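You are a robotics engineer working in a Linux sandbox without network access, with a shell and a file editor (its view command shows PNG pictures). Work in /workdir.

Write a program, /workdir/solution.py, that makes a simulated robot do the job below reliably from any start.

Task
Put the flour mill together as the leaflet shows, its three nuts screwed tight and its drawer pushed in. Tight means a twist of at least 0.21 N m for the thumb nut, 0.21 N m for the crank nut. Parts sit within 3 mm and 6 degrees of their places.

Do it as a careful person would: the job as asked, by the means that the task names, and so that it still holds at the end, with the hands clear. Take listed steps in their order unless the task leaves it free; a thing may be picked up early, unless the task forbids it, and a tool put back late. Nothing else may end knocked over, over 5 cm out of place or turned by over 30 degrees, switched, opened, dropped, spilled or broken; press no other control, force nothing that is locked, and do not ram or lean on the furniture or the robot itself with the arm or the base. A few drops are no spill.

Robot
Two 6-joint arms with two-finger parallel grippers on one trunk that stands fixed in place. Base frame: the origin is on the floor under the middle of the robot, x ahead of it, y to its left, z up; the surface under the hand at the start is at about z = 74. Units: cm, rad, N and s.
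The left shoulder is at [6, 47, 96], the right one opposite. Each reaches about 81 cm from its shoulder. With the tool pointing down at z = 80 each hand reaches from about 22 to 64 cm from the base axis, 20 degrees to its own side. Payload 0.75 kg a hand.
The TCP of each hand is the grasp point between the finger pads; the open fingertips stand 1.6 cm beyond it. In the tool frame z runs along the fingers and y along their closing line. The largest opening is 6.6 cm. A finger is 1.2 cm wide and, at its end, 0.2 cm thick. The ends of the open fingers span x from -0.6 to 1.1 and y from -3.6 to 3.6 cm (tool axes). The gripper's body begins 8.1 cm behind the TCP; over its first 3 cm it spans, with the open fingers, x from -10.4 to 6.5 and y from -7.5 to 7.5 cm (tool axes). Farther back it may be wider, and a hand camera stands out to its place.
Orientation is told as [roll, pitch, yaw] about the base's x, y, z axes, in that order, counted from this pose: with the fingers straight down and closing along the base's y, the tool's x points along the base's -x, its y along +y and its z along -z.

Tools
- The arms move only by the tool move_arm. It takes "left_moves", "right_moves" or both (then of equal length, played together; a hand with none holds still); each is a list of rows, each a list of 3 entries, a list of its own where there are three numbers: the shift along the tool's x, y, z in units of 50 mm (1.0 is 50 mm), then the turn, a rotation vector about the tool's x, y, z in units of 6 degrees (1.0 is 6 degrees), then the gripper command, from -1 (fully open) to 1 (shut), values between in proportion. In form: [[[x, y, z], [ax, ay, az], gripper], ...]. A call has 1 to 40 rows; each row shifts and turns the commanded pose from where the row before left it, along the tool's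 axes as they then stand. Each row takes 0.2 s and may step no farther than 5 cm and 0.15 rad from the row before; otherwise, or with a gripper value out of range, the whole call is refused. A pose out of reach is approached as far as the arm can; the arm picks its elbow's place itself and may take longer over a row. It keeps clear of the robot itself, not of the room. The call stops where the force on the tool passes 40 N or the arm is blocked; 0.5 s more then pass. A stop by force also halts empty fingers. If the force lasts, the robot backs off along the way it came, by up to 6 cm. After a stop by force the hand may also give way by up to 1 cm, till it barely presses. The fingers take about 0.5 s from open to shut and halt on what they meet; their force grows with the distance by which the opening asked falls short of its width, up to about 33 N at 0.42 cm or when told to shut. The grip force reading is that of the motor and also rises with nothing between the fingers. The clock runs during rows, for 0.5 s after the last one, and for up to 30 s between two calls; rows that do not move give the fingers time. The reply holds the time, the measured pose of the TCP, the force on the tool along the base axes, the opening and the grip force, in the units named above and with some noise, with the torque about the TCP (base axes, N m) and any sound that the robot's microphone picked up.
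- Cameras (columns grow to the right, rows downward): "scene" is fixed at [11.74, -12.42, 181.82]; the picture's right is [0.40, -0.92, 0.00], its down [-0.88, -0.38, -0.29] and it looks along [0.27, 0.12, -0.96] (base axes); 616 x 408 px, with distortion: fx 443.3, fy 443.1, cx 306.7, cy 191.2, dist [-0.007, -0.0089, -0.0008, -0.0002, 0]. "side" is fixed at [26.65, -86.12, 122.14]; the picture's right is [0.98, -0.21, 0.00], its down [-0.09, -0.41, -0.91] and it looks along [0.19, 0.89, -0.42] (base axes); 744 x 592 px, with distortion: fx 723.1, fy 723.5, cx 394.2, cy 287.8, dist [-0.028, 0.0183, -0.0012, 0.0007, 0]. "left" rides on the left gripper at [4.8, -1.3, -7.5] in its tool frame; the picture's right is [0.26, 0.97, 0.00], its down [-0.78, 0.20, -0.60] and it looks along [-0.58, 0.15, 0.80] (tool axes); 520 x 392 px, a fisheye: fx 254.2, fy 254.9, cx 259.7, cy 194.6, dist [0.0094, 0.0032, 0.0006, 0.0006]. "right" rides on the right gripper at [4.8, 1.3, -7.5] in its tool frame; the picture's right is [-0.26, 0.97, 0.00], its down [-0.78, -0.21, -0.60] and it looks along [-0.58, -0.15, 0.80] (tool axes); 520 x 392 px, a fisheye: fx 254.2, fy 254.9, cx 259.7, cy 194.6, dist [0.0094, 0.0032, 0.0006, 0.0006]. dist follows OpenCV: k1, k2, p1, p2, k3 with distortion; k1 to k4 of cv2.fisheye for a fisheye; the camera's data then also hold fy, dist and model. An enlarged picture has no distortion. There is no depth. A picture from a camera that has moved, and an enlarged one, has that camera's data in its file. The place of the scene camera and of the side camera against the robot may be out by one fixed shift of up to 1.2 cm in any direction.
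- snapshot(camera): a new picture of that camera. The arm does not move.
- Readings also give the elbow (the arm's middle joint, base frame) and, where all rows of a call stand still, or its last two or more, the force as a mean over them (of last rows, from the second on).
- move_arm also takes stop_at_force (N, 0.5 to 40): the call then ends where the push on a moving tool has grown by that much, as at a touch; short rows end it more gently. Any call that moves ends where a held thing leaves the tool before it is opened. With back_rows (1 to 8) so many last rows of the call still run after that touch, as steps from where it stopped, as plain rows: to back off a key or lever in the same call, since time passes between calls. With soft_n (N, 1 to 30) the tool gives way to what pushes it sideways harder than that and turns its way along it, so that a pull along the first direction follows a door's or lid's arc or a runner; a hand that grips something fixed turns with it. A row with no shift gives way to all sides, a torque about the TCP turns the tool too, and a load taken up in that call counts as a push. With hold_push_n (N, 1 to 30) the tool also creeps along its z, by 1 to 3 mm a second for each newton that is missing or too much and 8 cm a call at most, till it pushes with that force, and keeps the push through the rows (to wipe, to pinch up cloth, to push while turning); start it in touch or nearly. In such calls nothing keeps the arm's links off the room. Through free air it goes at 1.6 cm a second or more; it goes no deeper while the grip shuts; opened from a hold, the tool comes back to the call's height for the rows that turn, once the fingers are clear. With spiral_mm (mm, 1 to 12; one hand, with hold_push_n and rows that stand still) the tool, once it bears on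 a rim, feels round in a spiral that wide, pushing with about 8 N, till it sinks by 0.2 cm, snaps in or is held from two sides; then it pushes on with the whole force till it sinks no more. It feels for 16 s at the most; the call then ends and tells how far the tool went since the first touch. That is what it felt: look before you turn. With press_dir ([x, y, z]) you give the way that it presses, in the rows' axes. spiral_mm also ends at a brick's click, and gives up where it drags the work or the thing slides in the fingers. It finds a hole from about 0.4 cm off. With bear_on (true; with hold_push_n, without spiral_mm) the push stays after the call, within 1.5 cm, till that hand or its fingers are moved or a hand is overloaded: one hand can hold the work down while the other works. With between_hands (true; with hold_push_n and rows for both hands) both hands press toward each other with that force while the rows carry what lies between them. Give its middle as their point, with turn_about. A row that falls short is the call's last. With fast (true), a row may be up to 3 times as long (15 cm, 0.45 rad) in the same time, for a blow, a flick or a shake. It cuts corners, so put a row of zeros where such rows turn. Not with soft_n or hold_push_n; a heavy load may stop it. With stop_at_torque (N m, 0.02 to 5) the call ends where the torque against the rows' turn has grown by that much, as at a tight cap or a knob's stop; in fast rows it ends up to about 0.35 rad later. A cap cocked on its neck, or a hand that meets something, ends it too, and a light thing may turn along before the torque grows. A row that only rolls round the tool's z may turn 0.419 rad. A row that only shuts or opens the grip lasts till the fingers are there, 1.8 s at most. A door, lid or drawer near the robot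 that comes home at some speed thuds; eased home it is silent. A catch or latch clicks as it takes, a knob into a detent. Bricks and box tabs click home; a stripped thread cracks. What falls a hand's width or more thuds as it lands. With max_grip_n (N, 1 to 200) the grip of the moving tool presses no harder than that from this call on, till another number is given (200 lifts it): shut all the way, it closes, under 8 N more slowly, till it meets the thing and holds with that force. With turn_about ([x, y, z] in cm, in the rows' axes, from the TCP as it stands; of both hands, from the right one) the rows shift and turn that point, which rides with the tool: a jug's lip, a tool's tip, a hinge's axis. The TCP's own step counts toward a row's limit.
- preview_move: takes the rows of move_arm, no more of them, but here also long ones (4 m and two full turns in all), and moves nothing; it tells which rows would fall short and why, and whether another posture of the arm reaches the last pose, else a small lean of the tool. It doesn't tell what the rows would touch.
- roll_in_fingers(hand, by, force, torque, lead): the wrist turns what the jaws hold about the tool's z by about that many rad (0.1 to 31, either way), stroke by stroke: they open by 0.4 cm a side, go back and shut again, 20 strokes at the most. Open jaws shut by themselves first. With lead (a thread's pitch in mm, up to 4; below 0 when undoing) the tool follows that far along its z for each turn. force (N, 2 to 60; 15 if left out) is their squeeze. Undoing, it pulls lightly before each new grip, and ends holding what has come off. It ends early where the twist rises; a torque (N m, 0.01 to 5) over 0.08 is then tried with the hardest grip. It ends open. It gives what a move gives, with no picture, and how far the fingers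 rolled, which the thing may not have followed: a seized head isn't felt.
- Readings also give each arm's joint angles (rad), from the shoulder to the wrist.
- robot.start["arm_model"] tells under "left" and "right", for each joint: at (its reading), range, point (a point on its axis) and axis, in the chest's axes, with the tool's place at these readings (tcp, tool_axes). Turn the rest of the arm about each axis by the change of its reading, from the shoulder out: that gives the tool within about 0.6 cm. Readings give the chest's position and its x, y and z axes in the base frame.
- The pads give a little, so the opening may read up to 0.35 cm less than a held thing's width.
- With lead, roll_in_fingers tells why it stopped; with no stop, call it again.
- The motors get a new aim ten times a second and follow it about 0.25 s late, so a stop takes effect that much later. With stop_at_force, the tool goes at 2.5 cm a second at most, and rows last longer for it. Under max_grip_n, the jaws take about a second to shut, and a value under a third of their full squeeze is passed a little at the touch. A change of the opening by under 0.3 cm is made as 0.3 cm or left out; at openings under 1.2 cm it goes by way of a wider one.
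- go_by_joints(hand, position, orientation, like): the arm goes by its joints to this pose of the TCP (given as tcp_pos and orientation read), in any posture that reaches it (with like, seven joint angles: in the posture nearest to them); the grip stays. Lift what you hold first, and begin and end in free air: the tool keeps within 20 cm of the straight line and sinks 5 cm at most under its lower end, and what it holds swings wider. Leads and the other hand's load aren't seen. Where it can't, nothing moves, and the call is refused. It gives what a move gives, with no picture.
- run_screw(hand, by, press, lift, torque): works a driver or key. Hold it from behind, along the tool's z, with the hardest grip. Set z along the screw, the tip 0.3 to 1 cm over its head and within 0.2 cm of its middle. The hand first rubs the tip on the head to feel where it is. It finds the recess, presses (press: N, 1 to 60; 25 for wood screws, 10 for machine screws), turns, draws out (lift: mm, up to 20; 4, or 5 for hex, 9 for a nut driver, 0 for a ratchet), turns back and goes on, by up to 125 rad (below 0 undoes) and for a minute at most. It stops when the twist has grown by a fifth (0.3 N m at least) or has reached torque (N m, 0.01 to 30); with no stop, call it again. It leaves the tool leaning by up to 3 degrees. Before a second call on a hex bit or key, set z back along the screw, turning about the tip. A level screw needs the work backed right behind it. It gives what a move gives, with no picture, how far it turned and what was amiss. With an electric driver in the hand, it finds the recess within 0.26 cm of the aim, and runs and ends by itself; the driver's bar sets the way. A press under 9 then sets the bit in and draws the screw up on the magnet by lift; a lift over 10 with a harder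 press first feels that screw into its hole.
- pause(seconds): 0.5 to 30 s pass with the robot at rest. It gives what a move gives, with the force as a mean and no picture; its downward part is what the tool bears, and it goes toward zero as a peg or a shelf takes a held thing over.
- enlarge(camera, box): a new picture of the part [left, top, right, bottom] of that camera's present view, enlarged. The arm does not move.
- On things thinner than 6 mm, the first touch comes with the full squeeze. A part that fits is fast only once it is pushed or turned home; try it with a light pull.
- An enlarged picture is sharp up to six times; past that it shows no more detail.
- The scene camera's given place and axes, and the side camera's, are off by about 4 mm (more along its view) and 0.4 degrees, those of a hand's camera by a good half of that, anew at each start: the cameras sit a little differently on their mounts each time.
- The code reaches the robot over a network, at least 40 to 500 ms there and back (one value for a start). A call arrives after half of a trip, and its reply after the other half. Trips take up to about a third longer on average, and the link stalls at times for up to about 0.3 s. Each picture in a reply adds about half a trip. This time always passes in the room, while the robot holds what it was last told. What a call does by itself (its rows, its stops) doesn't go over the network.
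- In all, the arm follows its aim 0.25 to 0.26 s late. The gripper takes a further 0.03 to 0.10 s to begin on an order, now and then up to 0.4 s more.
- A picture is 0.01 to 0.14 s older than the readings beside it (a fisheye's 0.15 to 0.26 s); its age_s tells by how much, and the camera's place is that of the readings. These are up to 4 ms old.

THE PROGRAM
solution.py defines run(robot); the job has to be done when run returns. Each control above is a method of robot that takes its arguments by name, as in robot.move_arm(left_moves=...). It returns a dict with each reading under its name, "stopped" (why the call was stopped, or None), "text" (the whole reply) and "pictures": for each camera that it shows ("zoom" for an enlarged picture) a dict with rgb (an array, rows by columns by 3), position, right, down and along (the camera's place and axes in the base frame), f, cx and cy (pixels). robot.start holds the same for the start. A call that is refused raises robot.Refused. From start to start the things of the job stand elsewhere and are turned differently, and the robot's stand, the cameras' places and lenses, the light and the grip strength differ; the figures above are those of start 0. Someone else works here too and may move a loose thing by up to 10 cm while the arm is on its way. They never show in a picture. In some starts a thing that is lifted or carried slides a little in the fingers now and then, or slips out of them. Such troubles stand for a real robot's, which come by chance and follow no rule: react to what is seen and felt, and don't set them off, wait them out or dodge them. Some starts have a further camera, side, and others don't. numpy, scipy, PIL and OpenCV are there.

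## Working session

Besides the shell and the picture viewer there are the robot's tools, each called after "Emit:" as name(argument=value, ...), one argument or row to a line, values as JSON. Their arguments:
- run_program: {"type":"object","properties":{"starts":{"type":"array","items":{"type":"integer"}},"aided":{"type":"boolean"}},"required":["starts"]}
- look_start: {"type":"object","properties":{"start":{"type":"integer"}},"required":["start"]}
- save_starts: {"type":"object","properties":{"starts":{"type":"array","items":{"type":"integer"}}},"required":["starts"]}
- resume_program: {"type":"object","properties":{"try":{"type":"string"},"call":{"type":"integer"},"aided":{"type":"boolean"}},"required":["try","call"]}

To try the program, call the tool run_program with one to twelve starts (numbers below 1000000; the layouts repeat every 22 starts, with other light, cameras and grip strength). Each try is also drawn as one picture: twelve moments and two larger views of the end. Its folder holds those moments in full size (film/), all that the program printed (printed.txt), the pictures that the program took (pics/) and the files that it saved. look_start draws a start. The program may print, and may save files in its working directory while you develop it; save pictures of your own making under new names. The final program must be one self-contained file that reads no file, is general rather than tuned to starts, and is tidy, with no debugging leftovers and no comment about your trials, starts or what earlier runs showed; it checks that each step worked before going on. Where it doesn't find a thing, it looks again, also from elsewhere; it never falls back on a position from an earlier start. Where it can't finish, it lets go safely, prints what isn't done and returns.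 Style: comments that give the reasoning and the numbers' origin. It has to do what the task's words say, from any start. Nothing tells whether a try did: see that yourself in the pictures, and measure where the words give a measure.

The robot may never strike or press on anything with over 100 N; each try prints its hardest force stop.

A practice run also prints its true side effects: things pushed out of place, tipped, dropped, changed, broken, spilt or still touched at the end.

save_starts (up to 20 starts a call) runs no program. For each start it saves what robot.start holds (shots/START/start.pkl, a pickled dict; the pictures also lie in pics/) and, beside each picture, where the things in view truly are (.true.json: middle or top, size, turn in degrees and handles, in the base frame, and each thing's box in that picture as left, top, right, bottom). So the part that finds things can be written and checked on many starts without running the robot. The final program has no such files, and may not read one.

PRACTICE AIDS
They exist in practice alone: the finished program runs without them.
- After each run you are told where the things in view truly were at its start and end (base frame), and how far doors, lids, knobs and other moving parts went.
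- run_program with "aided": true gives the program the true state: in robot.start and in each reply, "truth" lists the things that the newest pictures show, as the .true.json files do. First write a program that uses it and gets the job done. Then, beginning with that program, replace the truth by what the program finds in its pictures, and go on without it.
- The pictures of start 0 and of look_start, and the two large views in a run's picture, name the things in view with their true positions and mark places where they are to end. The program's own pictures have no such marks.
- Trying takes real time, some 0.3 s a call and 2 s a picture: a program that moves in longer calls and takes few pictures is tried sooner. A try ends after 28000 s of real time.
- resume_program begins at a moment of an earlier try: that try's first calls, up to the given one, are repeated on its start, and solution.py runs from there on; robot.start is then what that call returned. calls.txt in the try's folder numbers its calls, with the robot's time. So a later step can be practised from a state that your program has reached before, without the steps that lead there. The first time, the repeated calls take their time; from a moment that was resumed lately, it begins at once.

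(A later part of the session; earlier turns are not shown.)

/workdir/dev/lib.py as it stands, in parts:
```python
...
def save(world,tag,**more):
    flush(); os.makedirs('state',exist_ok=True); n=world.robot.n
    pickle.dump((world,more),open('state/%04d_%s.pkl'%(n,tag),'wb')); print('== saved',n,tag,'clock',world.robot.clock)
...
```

View /workdir/runs/060_start173/film.png

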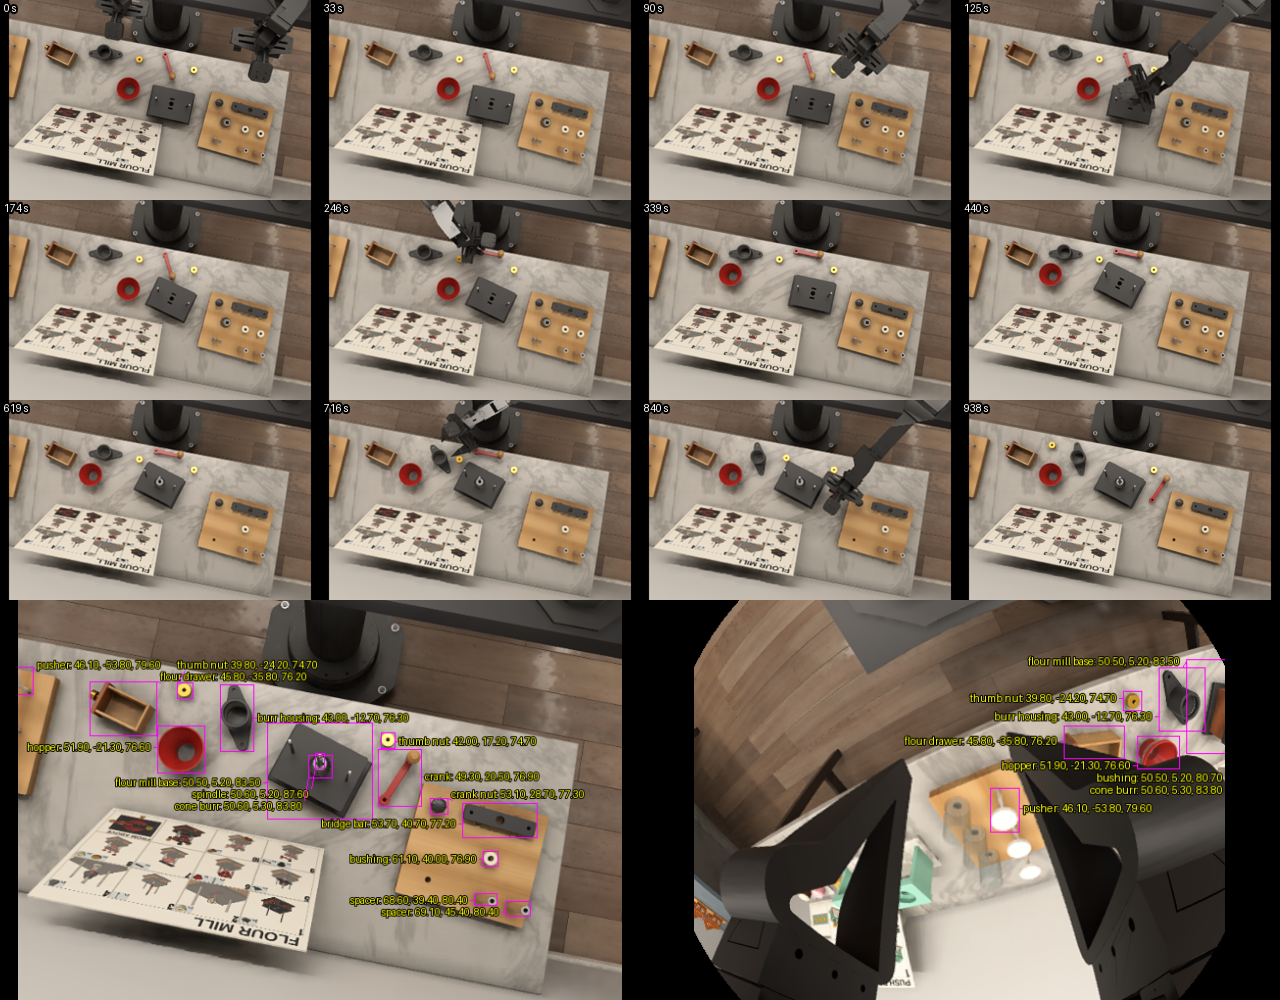

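```bash
cd /workdir; cat src/82_plan.py; sed -n 1,190p src/75_parts.py
```

```text
# ---------------------------------------------------------------------------
# Which arm, and which hold
# ---------------------------------------------------------------------------

Plan = collections.namedtuple("Plan", "ease arm hold here there")   # here, there: the part's turns
MIDDLE = (36, 0)     # both arms reach this spot with room to turn the hand


def best_plan(here, there):
    """From each arm's options at two places, the best way from the one to the other, or None."""
    plans = [Plan(here[arm][hold][0] + there[arm][hold][0], arm, hold, here[arm][hold][1], there[arm][hold][1])
             for arm in here for hold in here[arm] if hold in there[arm]]
    return max(plans, key=lambda plan: plan.ease, default=None)


def spaces(world, *without):
    """Each arm's space once the other arm is parked."""
    return {arm: Space(world, arm, (world.other(arm), *without)) for arm in world.arms}


def both(world, thing, T, clear=LIFT, fold=None, without=(), makeshift=False):
    return {arm: options(space, thing, T, holds_of(thing.kind, makeshift), clear, fold)
            for arm, space in spaces(world, thing, *without).items()}


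def ways_to_take(world, thing, without=()):
    """The options where the part is now; makeshift ones only if it has toppled, or if the mill bars all others."""
    if not is_toppled(thing.pose):
        here = both(world, thing, thing.pose, without=without)
        if any(here.values()) or any(both(world, thing, thing.pose, without=world.loose()).values()):
            return here
    return both(world, thing, thing.pose, without=without, makeshift=True)


def take(world, thing, plan, lift=LIFT):
    park(world, world.other(plan.arm))
    thing.relabel(plan.here)
    note('  take', thing.kind, plan.arm.side, plan.hold, round(plan.ease, 2), round(plan.here / DEG), round(plan.there / DEG))
    pick(world, plan.arm, thing, plan.hold, lift)


def free_places(world, thing, near, keep_off=(), lying=False):
    """Poses on the bare table with room for the fingers, the nearest to a spot first."""
    others = [apply(t.pose, t.cloud) for t in world.things if t.known and t is not thing] + list(keep_off)
    taken = cKDTree(np.concatenate([*others, world.fence])[:, :2])
    poses = attitudes(thing, (45 if lying else 22.5) * DEG, not lying, lying)
    for spot in sorted(itertools.product(np.arange(28, 58, 3.0), np.arange(-51, 43, 3.0)),
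                       key=lambda spot: math.dist(spot, near[:2])):
        for T in (shifted(T, (*spot, TABLE)) for T in poses):
            points = apply(T, thing.cloud[::4])[:, :2]
            if world.on_table(points) and taken.query(points, distance_upper_bound=3)[0].min() > 2.0:
                yield T


def put_down(world, arm, place):
    """Set the held part on the table, feeling for it."""
    thing, way = arm.held, Way(world, arm, inverse(world.base.pose) @ place, pose(R=place[:3, :3].T), 0.5)
    travel(world, arm, way.hand_at(2.0))
    survey(world, arm)
    world.look(arm.side, thing, slips(arm))
    way.go(0.7)
    way.sink(-0.6, 0.3, 0.0)
    thing.fell = is_toppled(place) or lean_of(inverse(place) @ thing.pose) > 5 * DEG
    let_go(world, arm, None)
    turn = rot((0, 0, yaw_of(thing.pose @ inverse(place))))
    thing.reset(None, pose((*thing.pose[:2, 3], place[2, 3]), turn @ place[:3, :3]), np.zeros(6))
    thing.loosen(PUSHED[0])
    confirm(world, arm, thing)


def best_relay(world, thing, near, there=None, keep_off=(), lying=False):
    """The best way to a free place near a spot, from which the part can go on with one of the options `there`.

    Returns (the ease of the worse half, the first half's plan, the place), or None.
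    """
    here, room, found = ways_to_take(world, thing), spaces(world, thing), []

    def plan_via(place, end):
        return {arm: options(room[arm], thing, place, end[arm], LIFT) for arm in world.arms}

    places = free_places(world, thing, near, keep_off, lying) if any(here.values()) else ()
    for place in itertools.islice(places, 48 if lying else None):     # there is no end of ways to lie
        second = best_plan(plan_via(place, there), there) if there else Plan(0.0, *[None] * 4)
        first = second and best_plan(here, plan_via(place, here))
        if first:
            found.append((first.ease + second.ease, min(first.ease, second.ease), first, place))
            if len(found) >= (8 if lying or max(choice[1] for choice in found) > -2 else 30):
                break
    return max(found, key=lambda choice: choice[0])[1:] if found else None


def relay(world, thing, found):
    """Carry out what best_relay has found; False if that is nothing."""
    if found:
        _, plan, place = found
        note('  aside', thing.kind, place[:2, 3], round(yaw_of(place) / DEG), round(lean_of(place) / DEG))
        take(world, thing, plan)
        put_down(world, plan.arm, spun(place, plan.there))
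    return bool(found)


def disc(x, y, radius):
    return np.concatenate([at_height(circle(r, x, y), TABLE) for r in np.arange(1, radius, 2)])


def neighbours(world, thing, points, within=np.inf):
    """The other loose parts, by their distance from some points."""
    tree = cKDTree(points)
    apart = {t: tree.query(apply(t.pose, t.cloud))[0].min() for t in world.loose() if t is not thing}
    return [t for t in sorted(apart, key=apart.get) if apart[t] < within]


def set_aside(world, thing, keep_off=(), depth=2):
    """Move a part, if possible not into the middle; or else a neighbour that hems it in. False if neither can be done."""
    near = thing.pose[:3, 3]
    return (relay(world, thing, best_relay(world, thing, near, keep_off=[*keep_off, disc(*MIDDLE, 10)])
                  or best_relay(world, thing, near, keep_off=keep_off))
            or make_room(world, thing, keep_off, depth))


def make_room(world, thing, keep_off=(), depth=2):
    """Where its neighbours keep the hands from a part, move the nearest of them. False if that cannot help."""
    def count(*without):
        return sum(map(len, ways_to_take(world, thing, without).values()))

    near, now = neighbours(world, thing, apply(thing.pose, thing.cloud))[:3], count()
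    keep_off = [disc(*apply(thing.pose, thing.mesh.middle)[:2], 12), *keep_off]
    return any(count(*others) > now and set_aside(world, others[0], keep_off, depth - 1)
               for others in ([[t] for t in near] + [near[:2], near] if depth else ()))


def clear_middle(world, thing):
    """Make room in which the part can go from hand to hand. False if there is nothing to move."""
    return any(set_aside(world, other, [disc(*MIDDLE, 14)]) for other in neighbours(world, thing, [(*MIDDLE, TABLE)], 12))


def bring_nearer(world, thing, there, count, lying=False):
    """One move toward a place from which the part can go on; `count` such moves have gone before."""
    def anywhere_else():     # it may take two relays
        return relay(world, thing, best_relay(world, thing, MIDDLE, None, [apply(thing.pose, thing.cloud)], lying))

    in_reach = any(ways_to_take(world, thing).values())
    if not (in_reach and (relay(world, thing, best_relay(world, thing, MIDDLE, there, lying=lying))
                          or count % 3 and clear_middle(world, thing) or anywhere_else() or clear_middle(world, thing))
            or make_room(world, thing)):
        if thing.fell:     # it may have been mistaken
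            thing.known = False
            thing.not_at.append(thing.pose)
        raise Trouble(f"no hand can get at the {thing.kind}")


def stand_up(world, thing):
    """Set a part that has toppled on its foot; if need be, by way of another of its sides."""
    for count in range(4):
        if is_toppled(thing.pose) and not relay(world, thing, best_relay(world, thing, MIDDLE)):
            upright = both(world, thing, flat(*MIDDLE, TABLE), fold=ROUND, without=world.things, makeshift=True)
            bring_nearer(world, thing, upright, count, lying=True)


def fetch(world, thing, goal, clear, fold=None, failed=()):
    """Pick the part up in a hold that also suits its goal, and return that plan.

    A part that lies the wrong way, or by the wrong arm, is first set down elsewhere.
    The holds of the plans that have `failed` are taken only if there are no others.
    """
    if thing.kind != "spindle":     # which is too slender to stand on the table
        stand_up(world, thing)
    lying = is_toppled(thing.pose)
    there = both(world, thing, goal, clear, fold, makeshift=lying)
    if not any(there.values()):
        raise Trouble(f"no hand can reach the {thing.kind}'s place")
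    for plan in failed:
        if sum(map(len, there.values())) > 1:
            there[plan.arm].pop(plan.hold, None)
    for count in range(9):
        plan = best_plan(ways_to_take(world, thing), there)
        if not plan:
            bring_nearer(world, thing, there, count, lying)
            continue
        easier = plan.ease < -2.7 and count < 2 and best_relay(world, thing, MIDDLE, there, lying=lying)
        if not (easier and easier[0] >= plan.ease + 1 and relay(world, thing, easier)):
            take(world, thing, plan)
            return plan
    raise Trouble(f"no hand can take the {thing.kind} to its place")


def lay_by(world, arm):
    """Set the held part down at the nearest place that the hand can get to as it holds it."""
    thing, space = arm.held, Space(world, arm)
    for lying in (False, True):
        for place, turn in itertools.product(free_places(world, thing, MIDDLE, lying=lying), turns(KINDS[thing.kind].fold)):
            hand = spun(place, turn) @ inverse(thing.local)
            if (ease(space, [hand, backed(hand, 3.0), raised(hand, 2.0)], min(arm.gap + 1.6, WIDEST)) or -9) > -1.5:
                return put_down(world, arm, spun(place, turn))
    raise Trouble(f"there is no place to set the {thing.kind} down")
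# ---------------------------------------------------------------------------
# The parts, and how they are held
# ---------------------------------------------------------------------------

class Hold:
    """The tool's pose in a part's axes, the part's width between the pads, and a toll for a poorer hold."""

    def __init__(self, hand, width, toll):
        self.hand, self.width, self.toll = hand, width, toll
        self.opening = min(width + 1.5, WIDEST)
        self.tips = apply(hand, block(FINGER[-1][1:3], (-self.opening / 2, self.opening / 2), (TIP,)))


def pinches(spot, width, tilts, headings=range(0, 360, 15)):
    """Holds across a part, the fingers' lowest corner level with `spot`.

    A tilted hand reaches farther, and its camera sees the part's foot; the best tilt comes first.
    The more it is tilted, the farther ahead the corner goes, or a round part would be squeezed out.
    """
    found = []
    for heading, tilt in itertools.product(headings, tilts):
        R = tool_axes(heading * DEG, tilt * DEG)
        corner = apply(flat(*spot, heading * DEG), (tilt / 70 - 0.49, 0, 0))
        found.append(Hold(pose(corner - R @ CORNER, R), width, 0.15 * tilts.index(tilt)))
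    return found


def wall_pinches(swings):
    """The hopper is too wide for the hand: one finger goes inside its funnel, along the wall's slope."""
    found = []
    for roll, swing in itertools.product((90, -90), swings):
        R = tool_axes(0, 35.5 * DEG, roll * DEG) @ rot((0, swing * DEG, 0))
        found.append(Hold(pose((-3.28, 0, 3.4) - R @ PAD, R), 0.5, abs(swing) / 50))
    return found


def grabs(spot, width, headings=(0,)):
    """Makeshift holds from all round, the fingertips `depth` beyond a spot; for a part that lies awkwardly."""
    found = []
    for heading, tilt, roll, depth in itertools.product(headings, range(0, 181, 10), (0, 180), (0.6, 0.25)):
        R = tool_axes(heading * DEG, tilt * DEG, roll * DEG)
        found.append(Hold(pose(spot - R @ (PAD_X, 0, TIP - depth), R), width, 2.2 - 2 * depth))
    return found


Kind = collections.namedtuple("Kind", "mesh fold holds makeshifts", defaults=((), ()))
ROUND = 24       # fold: in how many turns about its axis a part looks the same
KINDS = {
    "base": Kind(base_mesh, 1),
    "board": Kind(board_mesh, 2),
    "leaflet": Kind(leaflet_mesh, 1),
    "bushing": Kind(bushing_mesh, ROUND, pinches((0, 0, 1.17), 2.6, (35, 42, 25, 15), (0,)), grabs((0, 0, 1.17), 2.6)),
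    "spindle": Kind(spindle_mesh, 4, pinches((0, 0, 7.8), 1.0, (42, 35, 50, 25)),
                    grabs((0, 0, 6.8), 1.0, range(0, 90, 10))),
    "burr": Kind(burr_mesh, 4, pinches((0, 0, 2.3), 2.4, (35, 42, 48)), grabs((0, 0, 2.75), 2.4, range(0, 90, 15))),
    "housing": Kind(housing_mesh, 2, pinches((0, 0, 2.6), 5.8, (42, 35, 48, 25, 12)),
                    grabs((0, 0, 2.8), 5.8, range(0, 180, 15))),
    "hopper": Kind(hopper_mesh, ROUND, wall_pinches((0, 20, -20)), wall_pinches((35, -35)) + grabs((0, 0, 1.3), 5.36)),
    "spacer": Kind(spacer_mesh, ROUND, pinches((0, 0, 6.1), 1.6, (42, 35, 50, 25), (0,)), grabs((0, 0, 4.9), 1.6)),
    "bridge": Kind(bridge_mesh, 2, pinches((0, 0, 0.1), 3.0, (35, 25, 42, 15, 47), (0,))),
    # Held by its knob, the crank would pivot unless the fingers close about along its arm.
    "crank": Kind(crank_mesh, 1, pinches((2.3, 0, 1.0), 1.3, (30, 36, 22, 42, 12, 0), (0, 180)),
                  grabs((CRANK_ARM, 0, 4.6), 2.6, (60, 90, 120, 240, 270, 300))),
    "thumb nut": Kind(thumb_nut_mesh, ROUND, pinches((0.05, 0, 0.42), 2.7, (35, 42, 25, 15), (0,)),
                      grabs((0, 0, 0.72), 2.7)),
    "crank nut": Kind(crank_nut_mesh, 8, pinches((0.05, 0.02, 1.3), 2.9, (35, 42, 25, 15), (22.5,)),
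                      grabs((0, 0, 1.6), 2.9, (0, 22.5))),
    "drawer": Kind(drawer_mesh, 1, pinches((0, -0.6, 2.9), 5.8, (35, 30, 25, 42, 12, 0), (90, 270)),
                   grabs((0, 0.5, 2.4), 5.8, (90, 270))
                   + [hold for x in (-1.5, 1.5) for hold in grabs((x, -3.425, 3.8), 0.77, (0, 180))]),
}
HOVER = 6.0      # from this far back along the fingers the hand's camera has a part in the middle of its view


def is_toppled(T):
    return lean_of(T) > 12 * DEG


def turns(fold):
    return [k * 2 * math.pi / fold for k in range(fold)]


@functools.lru_cache(None)
def toppled_poses(kind):
    """How a part can lie other than on its foot: on those faces of its hull that are under its centre."""
    mesh, fold = KINDS[kind].mesh(), KINDS[kind].fold
    faces, centre = ConvexHull(mesh.triangles.reshape(-1, 3)).equations, mesh.cloud(0.2).mean(0)
    heights, found = -faces @ (*centre, 1), []
    for k in np.argsort(heights):
        down, lean = faces[k, :3], math.acos(np.clip(-faces[k, 2], -1, 1))
        steady = (faces @ (*centre + heights[k] * down, 1)).max() < 0.01 and heights[k] < heights.min() + 3.5
        on_foot = lean < 20 * DEG or lean > 160 * DEG and kind in ("spacer", "bridge")     # these have two
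        # A part that is round, or nearly so, lies alike on all sides.
        alike = np.array([turn_z(turn) @ down for turn in turns(fold if fold < 4 else 72)])
        if steady and not on_foot and all((alike @ -T[2, :3]).max() < math.cos(12 * DEG) for T in found):
            R = rot(lean * unit(np.cross(down, -UP) + (1e-9, 0, 0)))
            found.append(pose(-R @ mesh.middle * (1, 1, 0) - faces[k, 3] * UP, R))
    return found


def attitudes(thing, step, upright=True, toppled=False):
    """The poses of a thing that rests with its middle over the origin, about `step` rad apart."""
    fold = 2 if thing.kind == "base" else KINDS[thing.kind].fold      # from above the base's ends look alike
    rests = [pose(-thing.mesh.middle * (1, 1, 0))] * upright + (toppled_poses(thing.kind) if toppled else [])
    found = []
    for T in rests:
        period = 2 * math.pi if abs(T[2, 2]) < 0.99 else 0.1 * step if fold == ROUND else 2 * math.pi / fold - 0.01
        found += [flat(0, 0, 0, yaw) @ T for yaw in np.arange(0, period, step)]
    return found


def backed(T, by):
    return T @ pose((0, 0, -by))


def posture(arm, poses):
    """The angles for these poses and their comfort, 0 at best; None if one is out of reach."""
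    if max(norm(backed(T, LINKS[2])[:3, 3] - arm.shoulder) for T in poses) > LINKS[:2].sum() + 2:
        return None
    path = []
    for T in poses:
        path.append(arm.angles_for(T))
        if path[-1] is None:
            return None
    q = np.array(path)
    elbow = q[:, 2].min()     # at 0.4 rad it has 1.2 cm of reach to spare
    return -(3 * max(0.0, 0.7 - elbow) + 10 * max(0.0, 0.4 - elbow) + 3 * max(0.0, 0.7 - q[:, 4].min())
             + 0.2 * np.abs(q[:, 3]).max() ** 2 + 0.05 * np.abs(q[:, 5]).max() ** 2), path


def ease(space, poses, gap, found=None):
    """How well the hand fares in these poses: 0 at best, None where it cannot be."""
    found = found or posture(space.arm, poses)
    if not found:
        return None
    room = 2.0
    for T, q in zip(poses, found[1]):
        room = min(room, space.hand_room(T, q, gap, most=2.0, low=1.0))
        if room < 0.45:
            return None
    return found[0] - (2.0 - room) ** 2 / 2


def clear_of(mesh, holds):
    """Those of the holds at which the open hand is clear of the rest of the part."""
    own = cKDTree(mesh.cloud(0.3))
    palm = np.concatenate([palm_mesh(side).cloud(0.8) for side in (1.3, -1.3)])
    return [hold for hold in holds
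            if all(own.query(apply(hold.hand, cloud), distance_upper_bound=1)[0].min() > room
                   for cloud, room in ((finger_cloud(hold.opening), 0.25), (palm, 0.6)))]


@functools.lru_cache(None)
def holds_of(kind, makeshift=False):
    if makeshift:
        return holds_of(kind) + clear_of(KINDS[kind].mesh(), KINDS[kind].makeshifts)
    return clear_of(KINDS[kind].mesh(), KINDS[kind].holds)


def options(space, thing, T, holds, clear, fold=None):
    """For each hold, the best ease of it where the part has the pose T, and the part's turn for that.

    The hand has to come from above, along its fingers, and to carry the part along the shift `clear`.
    """
    turned = [(turn, spun(T, turn)) for turn in turns(fold or KINDS[thing.kind].fold)]
    floor = max(TABLE, apply(T, thing.cloud)[:, 2].min()) + 0.25 if is_toppled(T) else -np.inf
    found = {}
    for hold in holds:
        ways = []
        for turn, part in turned:
            hand = part @ hold.hand
            if hand[2, 2] < -0.45 and apply(part, hold.tips)[:, 2].min() > floor:
                poses = [shifted(hand, clear), hand, backed(hand, HOVER), backed(hand, HOVER / 2), shifted(hand, clear / 2)]
                angles = posture(space.arm, poses)
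                strain = overload(angles[1][0], thing) if angles else np.inf
                if strain < 0.8:
                    ways.append(((angles[0] - 3 * strain, angles[1]), poses, turn))
        for angles, poses, turn in sorted(ways, key=lambda way: -way[0][0]):
            if hold in found and found[hold][0] >= angles[0] - hold.toll:     # the rest cannot be better
                break
            worth = ease(space, poses, hold.opening, angles)
            if worth is not None and space.hand_room(poses[1], angles[1][1], hold.width, low=1.0) > 0.45:     # also when shut
                found[hold] = max(found.get(hold, (-np.inf,)), (worth - hold.toll, turn))
    return found
```

```bash
cd /workdir; cat src/88_base.py; sed -n 1,40p dev/dry.py; sed -n 88,110p dev/dry.py; cat src/70_paths.py | sed -n 1,75p
```

```text
# ---------------------------------------------------------------------------
# Moving the base. It is too heavy to lift, but slides when led by a stud.
# ---------------------------------------------------------------------------

STUD_WIDTH = 0.65
STUD_HOLDS = pinches((0, 0, PLATE_TOP + 2.5), 2.5, (42, 35, 50))     # opened wide, for the base is seen from afar only
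STRENGTH = 7.5     # N m about its waist; beyond that an arm gives way so far that it counts as blocked
Move = collections.namedtuple("Move", "poses holds force")
FOOT = np.array(block(np.linspace(-8.5, 8.5, 18), np.linspace(-6.2, 6.2, 13), (0,)))
RUN_IN = np.array(block((-4, 0, 4), np.linspace(-22, -7, 6), (0,)))     # the drawer's
# The steps that leave the wrist the least choice: where it may be, in the base's axes, and how far
# from a shoulder that may lie (cm, seen from above) with the elbow still bent by half a radian.
WRISTS = [([(0, 14.9, 0), (0, -14.9, 0)], 55.8),      # housing
          ([(14.6, 0, 0), (-14.6, 0, 0)], 55.8),      # bridge
          ([(STUD_X, 0, 0)], 70.0), ([(-STUD_X, 0, 0)], 70.0),     # spacers, from any side
          ([(0, -20, 0)], 57.0)]                      # drawer


def footprint(thing):
    """The thing seen from above, as far as it is lower than the base's top."""
    cloud = apply(thing.pose, thing.cloud)
    return cKDTree(cloud[cloud[:, 2] < TABLE + 8, :2])


def crowds(outline, points, room):
    return outline.query(points[:, :2], distance_upper_bound=room)[0].min() < room


def awkwardness(world, T, fixtures):
    """How badly the base stands at T: mostly the cm by which the work lies beyond easy reach."""
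    shoulders = np.array([arm.shoulder[:2] for arm in world.arms])

    def far(points):
        return np.linalg.norm(apply(T, points)[:, None, :2] - shoulders, axis=2)

    over = sum(max(0.0, far(points).min() - most) for points, most in WRISTS)
    over += np.maximum(far([(0, 0, 0)]) - 69.5, 0).sum()     # the crank's nut takes both hands
    over += 2 * max(0.0, SHELF_X + 1 - apply(T, (0, -24.3, 0))[0])     # the hand's camera, as it brings the drawer
    return over + 20 * any(crowds(outline, apply(T, RUN_IN), 1.5) for outline in fixtures)


def cramp(world, T):
    """More of the same, but slower to work out: the housing passes between the studs in few holds only,
    and with the base at T all of them may call for a wrist that is stretched straight."""
    hands = [raised(T, PLATE_TOP) @ hold.hand for hold in pinches((0, 0, 2.6), 5.8, (42, 48), (90, 270))]
    found = [posture(arm, [hand, backed(hand, HOVER), raised(hand, 7.5), raised(hand, 15)])
             for arm in world.arms for hand in hands]
    return 3 * max(0.0, -1.1 - max((option[0] for option in found if option), default=-5))


@functools.lru_cache(None)
def base_moves():
    """The moves in the base's own axes, with the holds that can lead it so, and the force that it takes.

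    One stud is led at a set angle to the studs' line; the other follows like a bicycle's rear wheel.
    The pads would slip, so the stud has to go the way they close. The base slides at 18 N, and pivots at 10.
    """
    moves = []
    for side in (-1, 1):
        holds = clear_of(base_mesh(), [Hold(shifted(hold.hand, (side * STUD_X, 0, 0)), hold.width, hold.toll)
                                       for hold in STUD_HOLDS])
        for steer in np.arange(-120, 121, 30) * DEG:
            motion = side * np.array([math.cos(steer), math.sin(steer), 0])
            stud = pose((side * STUD_X, 0, 0))
            step = stud @ flat(*1.5 * motion, 1.5 * math.sin(steer) / (2 * STUD_X)) @ inverse(stud)
            askew = {hold: 1 - abs(hold.hand[:3, 1] @ motion) for hold in holds}
            apt = [Hold(hold.hand, hold.width, hold.toll + 8 * askew[hold]) for hold in holds if askew[hold] < 0.15]
            force = motion * math.hypot(18 * math.cos(steer), 10 * math.sin(steer))
            moves += [Move([np.linalg.matrix_power(step, k) for k in range(count + 1)], apt, force)
                      for count in (2, 3, 4, 5, 6, 8, 10)]
    return moves


def stud_hold(room, start, move, strength):
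    """The best (ease, arm, hold) to make this move from this pose of the base, or None."""
    plans = []
    for (arm, space), hold in itertools.product(room.items(), move.holds):
        hands = [start @ T @ hold.hand for T in move.poses]
        strain = max(abs(np.cross(hands[k][:3, 3] - arm.shoulder, (start @ move.poses[k])[:3, :3] @ move.force)[2]) / 100
                     for k in (0, -1))
        poses = [backed(hands[-1], 3.0), backed(hands[0], HOVER), *hands]
        worth = None if strain > strength else ease(space, poses, hold.opening)
        if worth is not None and worth > -2.5:
            plans.append((worth - hold.toll, arm, hold))
    return max(plans, key=lambda plan: plan[0], default=None)


def next_move(world, strength):
    """The first of the one or two moves that help most for their trouble; or None.

    With it come the parts that are in its way, and the ground that both moves sweep.
    """
    base, moves = world.base, base_moves()
    loose = {t: footprint(t) for t in world.loose() if apply(t.pose, t.cloud)[:, 2].min() < TABLE + 0.2}
    fixtures = [footprint(t) for t in world.things if t.kind in ("board", "leaflet")]
    room, now = spaces(world, base, *loose), awkwardness(world, base.pose, fixtures) + cramp(world, base.pose)

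    def toll(k):
        return 0.8 + 0.05 * len(moves[k].poses)

    @functools.lru_cache(None)
    def end(chain):
        return end(chain[:-1]) @ moves[chain[-1]].poses[-1] if chain else base.pose

    @functools.lru_cache(None)
    def in_the_way(chain):
        """The parts that the last move of the chain would meet; None if it cannot be made."""
        start, move = end(chain[:-1]), moves[chain[-1]]
        swept = np.concatenate([apply(start @ T, FOOT) for T in move.poses[1:]])
        if world.on_table(swept[:, :2]) and not any(crowds(outline, swept, 0.8) for outline in fixtures):
            if stud_hold(room, start, move, strength):
                return frozenset(t for t, outline in loose.items() if crowds(outline, swept, 0.8))
        return None

    firsts = [(k,) for k in range(len(moves)) if now > 1.0 and in_the_way((k,)) is not None]
    chains = firsts + [first + (k,) for first in firsts for k in range(len(moves))]
    best = now, None
    for cost, chain in sorted((awkwardness(world, end(chain), fixtures) + sum(map(toll, chain)), chain) for chain in chains):
        if cost < best[0] and in_the_way(chain) is not None:
            cost += cramp(world, end(chain)) + 0.4 * len(in_the_way(chain[:1]) | in_the_way(chain))
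            best = min(best, (cost, chain), key=lambda pair: pair[0])
    if best[1] is None:
        return None
    note('base move', round(now, 1), round(best[0], 1), *[np.r_[end(best[1][:k + 1])[:2, 3], yaw_of(end(best[1][:k + 1])) / DEG] for k in range(len(best[1]))], [t.kind for t in in_the_way(best[1][:1])])
    ground = [apply(end(best[1][:k]) @ T, FOOT) for k, number in enumerate(best[1]) for T in moves[number].poses]
    return moves[best[1][0]], in_the_way(best[1][:1]), ground


def lead(arm, before, after, push):
    """Take the gripped stud from one pose of the hand to the next. Returns the push (N) that this took."""
    forward = unit(apply(after, PAD) - apply(before, PAD))
    while push < 30 and has_width(arm, STUD_WIDTH):
        arm.follow(arm.line(after, 0.6), False, push * forward, PAD)
        behind = arm.miss(after, PAD)[:3] @ forward
        note('   drag', round(push), round(behind, 2), arm.gap, arm.reply[arm.side + "_ft_force"])
        push += float(np.clip(3 * behind, -3, 4))
        if behind < 0.8:
            return push
    raise Trouble("the base does not slide")


def drag(world, arm, hold, move):
    """Lead the base along, as far as the arm gets; then find it anew. False if the arm was not up to it."""
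    base = world.base
    park(world, world.other(arm))
    reach_for(world, arm, base, hold)
    shut_on(arm, base, STUD_WIDTH)
    path, push, done = [base.pose @ T for T in move.poses], 4.0, False
    with contextlib.suppress(Trouble):
        for before, after in zip(path, path[1:]):
            if arm.angles_for(after @ hold.hand, 0.05) is None:
                break
            push = lead(arm, before @ hold.hand, after @ hold.hand, push)
            base.reset(None, after, PUSHED[1])
        done = True
    arm.relax()
    withdraw(arm, hold.opening)
    park(world, arm)
    base.known = False
    find_all(world)
    return done


def place_base(world):
    """Where the base stands too far off for one arm, or with its opening turned away, move it first."""
    strength = STRENGTH
    for _ in range(6):
        found = next_move(world, strength)
        if not found:
            return
        move, in_the_way, ground = found
        for thing in sorted(in_the_way, key=lambda thing: -thing.mesh.middle[2]):
            while crowds(footprint(thing), np.concatenate(ground), 0.8):
                if not set_aside(world, thing, ground):
                    raise Trouble(f"the {thing.kind} is in the base's way")
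        plan = stud_hold(spaces(world, world.base), world.base.pose, move, 1.05 * strength)
        if not plan:
            raise Trouble("no hand can get at the base's studs")
        if not drag(world, *plan[1:], move):
            strength *= 0.8
"""The whole program without physics: the arms go where they are told.  dry.py SEED[:step] ...; env SHAKE=n moves things at random."""
import sys; sys.path.insert(0,'/workdir/dev')
import lib, layouts, traceback
from lib import *
class Fake:
    def __init__(s,start): s.start=start; s.clock=0
    def __getstate__(s): return dict(clock=s.clock)
W={}
def follow(s,path,free=True,push=None,point=None):
    s.q=np.array(path[-1]); s._pose=None; s.aim=s.q.copy(); s.robot.clock+=0.2*len(path)+0.8
    nut=[t for t in W['w'].things if 'nut' in t.kind and t.parent is W['w'].base]
    s.reply=dict(s.reply); s.reply[s.side+'_moment']=[0,0,0.5*(s.opening==0 and any(t.local[2,3]<{'thumb nut':17.37,'crank nut':20.31}[t.kind] for t in nut))]
def inch(s,way,point,free=True,lax=None): follow(s,[s.need(shifted(s.pose,way))])
def grip(s,opening,**k): s.opening=min(opening,WIDEST); s.gap=s.opening; s.robot.clock+=1.5
Arm.follow,Arm.inch,Arm.grip=follow,inch,grip
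Arm.rest=Arm.relax=Arm.settle=lambda s:None
World.shoot=lambda s,*a,**k:1
def see(s,p,t,moves=()): t.support=1; return True
World.see=see; World.set_camera=lambda s,a:None
def shut(arm,thing,width): arm.opening=0; arm.gap=width
lib.shut_on=shut; lib.has_width=lambda a,w:True; lib.PITCH=0.6
def find(w):
    W['w']=w; seed=W['seed']
    if not w.things:
        tr=list(layouts.truth_of(seed)); get=lambda n:[t for t in tr if t['name']==n]
        if not get('mill parts board'):
            br,sp=true_pose(get('bridge bar')[0]),true_pose(get('spindle')[0])
            B=min((spun(br,a)@pose((3,7.5,0)) for a in (0,math.pi)),key=lambda B:norm(apply(B,(7,7,0))[:2]-sp[:2,3]))
            tr.append(dict(name='mill parts board',centre=B[:3,3],foot_top_z=[74,76],yaw=yaw_of(B)/DEG,tilt=0))
        if seed==10: tr.append(dict(name='flour mill leaflet',centre=[65.8,-25.8,0],foot_top_z=[74,0],yaw=-90,tilt=0))
        truth_find(w,tr)
        if os.environ.get('SHAKE'): shake(w,seed+1000*int(os.environ['SHAKE']))
        points=np.concatenate([apply(t.pose,t.cloud) for t in w.things if t.kind!='leaflet'])
        lib.fence_off(w,points[:,:2],w.base.pose[0,3]-(17 if seed==10 else 21),min(points[:,1].min()-1,[-59,-56,-65,-51,-51,-69,-65,-50,-54,-65,-71,-71,-56,-61,-62,-60,-70,-60,-56,-52,-59,-61][seed%22]))
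    for t in w.things: t.known=True
def shake(w,seed):
    rng=np.random.default_rng(seed)
    for a in w.arms: a.hidden[:]=rng.normal(size=len(HIDDEN))*HIDDEN; a._pose=None
    for t in w.things:
        if t.kind in ('housing','hopper','crank','drawer','thumb nut'):
        space=Space(w,arm,without=(thing,w.other(arm))); c=collections.Counter()
        for hold,turn in itertools.product(holds_of(thing.kind),turns(fold or KINDS[thing.kind].fold)):
            hand=spun(T,turn)@hold.hand
            r=why(arm,space,[hand,backed(hand,HOVER/2),backed(hand,HOVER),shifted(hand,clear/2),shifted(hand,clear)],hold.opening)
            if not r.startswith('far') or float(r[3:])<2: c[hold,round(turn/DEG),r]+=1
        print(arm.side,thing.kind,T[:3,3],round(yaw_of(T)/DEG),*['%s/%d:%s'%(k[0],k[1],k[2]) for k in list(c)[::every]])
if __name__=='__main__':
    for s in sys.argv[1:]: dry(int(s.split(':')[0]),(s.split(':')+[None])[1])
# ---------------------------------------------------------------------------
# Keeping clear
# ---------------------------------------------------------------------------

def link_spine(arm, q):
    """Points along forearm and wrist; the links lie within LINK_RADIUS of them."""
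    T, points, _ = chain(q)
    return arm.shoulder + np.concatenate([np.linspace(points[2], points[3], 9), [apply(T, (0, 0, -17))]])


LINK_RADIUS = 4.2
BALL = unit([v for v in itertools.product((-1, 0, 1), repeat=3) if any(v)])


def off_shelf(points):
    """Half a centimetre is allowed for the error of its measures."""
    return float(np.hypot(np.maximum(points[:, 0] - SHELF_X, 0), np.maximum(points[:, 2] - SHELF_Z, 0)).min()) - 0.5


def body_cloud(arm, q, gap):
    T = arm.pose_at(q)
    return np.concatenate([apply(T, arm.palm_cloud), apply(T, finger_cloud(round(gap, 1))),
                           (link_spine(arm, q)[:, None] + LINK_RADIUS * BALL).reshape(-1, 3)])


class Space:
    """What one arm must keep clear of, as things stand now."""

    def __init__(self, world, arm, without=(), also=()):
        self.arm = arm
        clouds = [apply(t.pose, t.cloud) for t in world.things if t.known and t.parent is not arm and t not in without]
        other = world.other(arm)
        if other not in without:
            clouds.append(body_cloud(other, other.q, other.gap))
        self.tree = cKDTree(np.concatenate([*clouds, *also, world.fence, [(0, 0, 0)]]))

    def room(self, points, most=4.0):
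        return min(most, float(self.tree.query(points, distance_upper_bound=most)[0].min()))

    def hand_room(self, T, q, gap, load=None, most=4.0, low=0.0):
        """The least distance from the arm, and from its load (points in the tool's axes), to anything.

        Fingertips that are meant to go near what a part stands on are counted as `low` higher.
        """
        body = apply(T, self.arm.palm_cloud)
        fingers = finger_cloud(round(gap, 1))
        rest = apply(T, fingers) + np.outer(np.clip(1 + fingers[:, 2] / 1.5, 0, 1), low * UP)
        if load is not None:
            rest = np.concatenate([rest, apply(T, load)])
        hand, spine = np.concatenate([body, rest]), link_spine(self.arm, q)
        return min(self.room(hand, most), body[:, 2].min() - TABLE, 2 * (rest[:, 2].min() - TABLE) + 0.5, off_shelf(hand),
                   min(self.room(spine, most + LINK_RADIUS), off_shelf(spine)) - LINK_RADIUS)


def joint_line(a, b, pace=1.0):
    """Angles from a to b, in rows that at full pace move the tool by 3 cm and 0.13 rad at most."""
    J = joint_slopes((a + b) / 2) @ (b - a)
    n = int(max(norm(J[:3]) / 3.0, norm(J[3:]) / 0.13, np.abs(b - a).max() / 0.13) / pace) + 1
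    return list(np.linspace(a, b, n + 1)[1:])


def ways_out(arm, space, first, load):
    """Straight ways up, or back along the fingers and up, that lose no room: (length, list of angles, room)."""
    T, gap = arm.pose_at(first), arm.gap
    least = space.hand_room(T, first, gap, load)
    ways = [(0.0, [first], least)]
    inward = unit((arm.shoulder - T[:3, 3]) * (1, 1, 0))
    for direction, after in ((UP, UP), (UP, unit(UP + inward)), (-T[:3, 2], UP), (-T[:3, 2], unit(UP + inward))):
        path, here = [first], T
        for k in range(1, 15):
            here = shifted(here, 2.0 * (direction if k <= 3 else after))
            q = arm.angles_for(here, 0.05)
            room = space.hand_room(here, q, gap, load) if q is not None else -1
            if room < min(least - 0.25, 1.5) or room < 0.15:
                break
```

```bash
cd /workdir; python3 - <<'EOF'
from PIL import Image, ImageDraw
names=['504_left','505_zoom','509_left','515_left','520_left','525_left','529_left','543_left','544_zoom','547_left','556_left','561_left']
W=Image.new('RGB',(4*440,3*340))
for k,n in enumerate(names):
    im=Image.open(f'runs/060_start173/pics/{n}.png').convert('RGB'); im.thumbnail((440,340)); ImageDraw.Draw(im).text((5,5),n,fill=(255,0,255)); W.paste(im,(k%4*440,k//4*340))
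W.save('pics/m.png')
EOF
```

```text
(no output)
```

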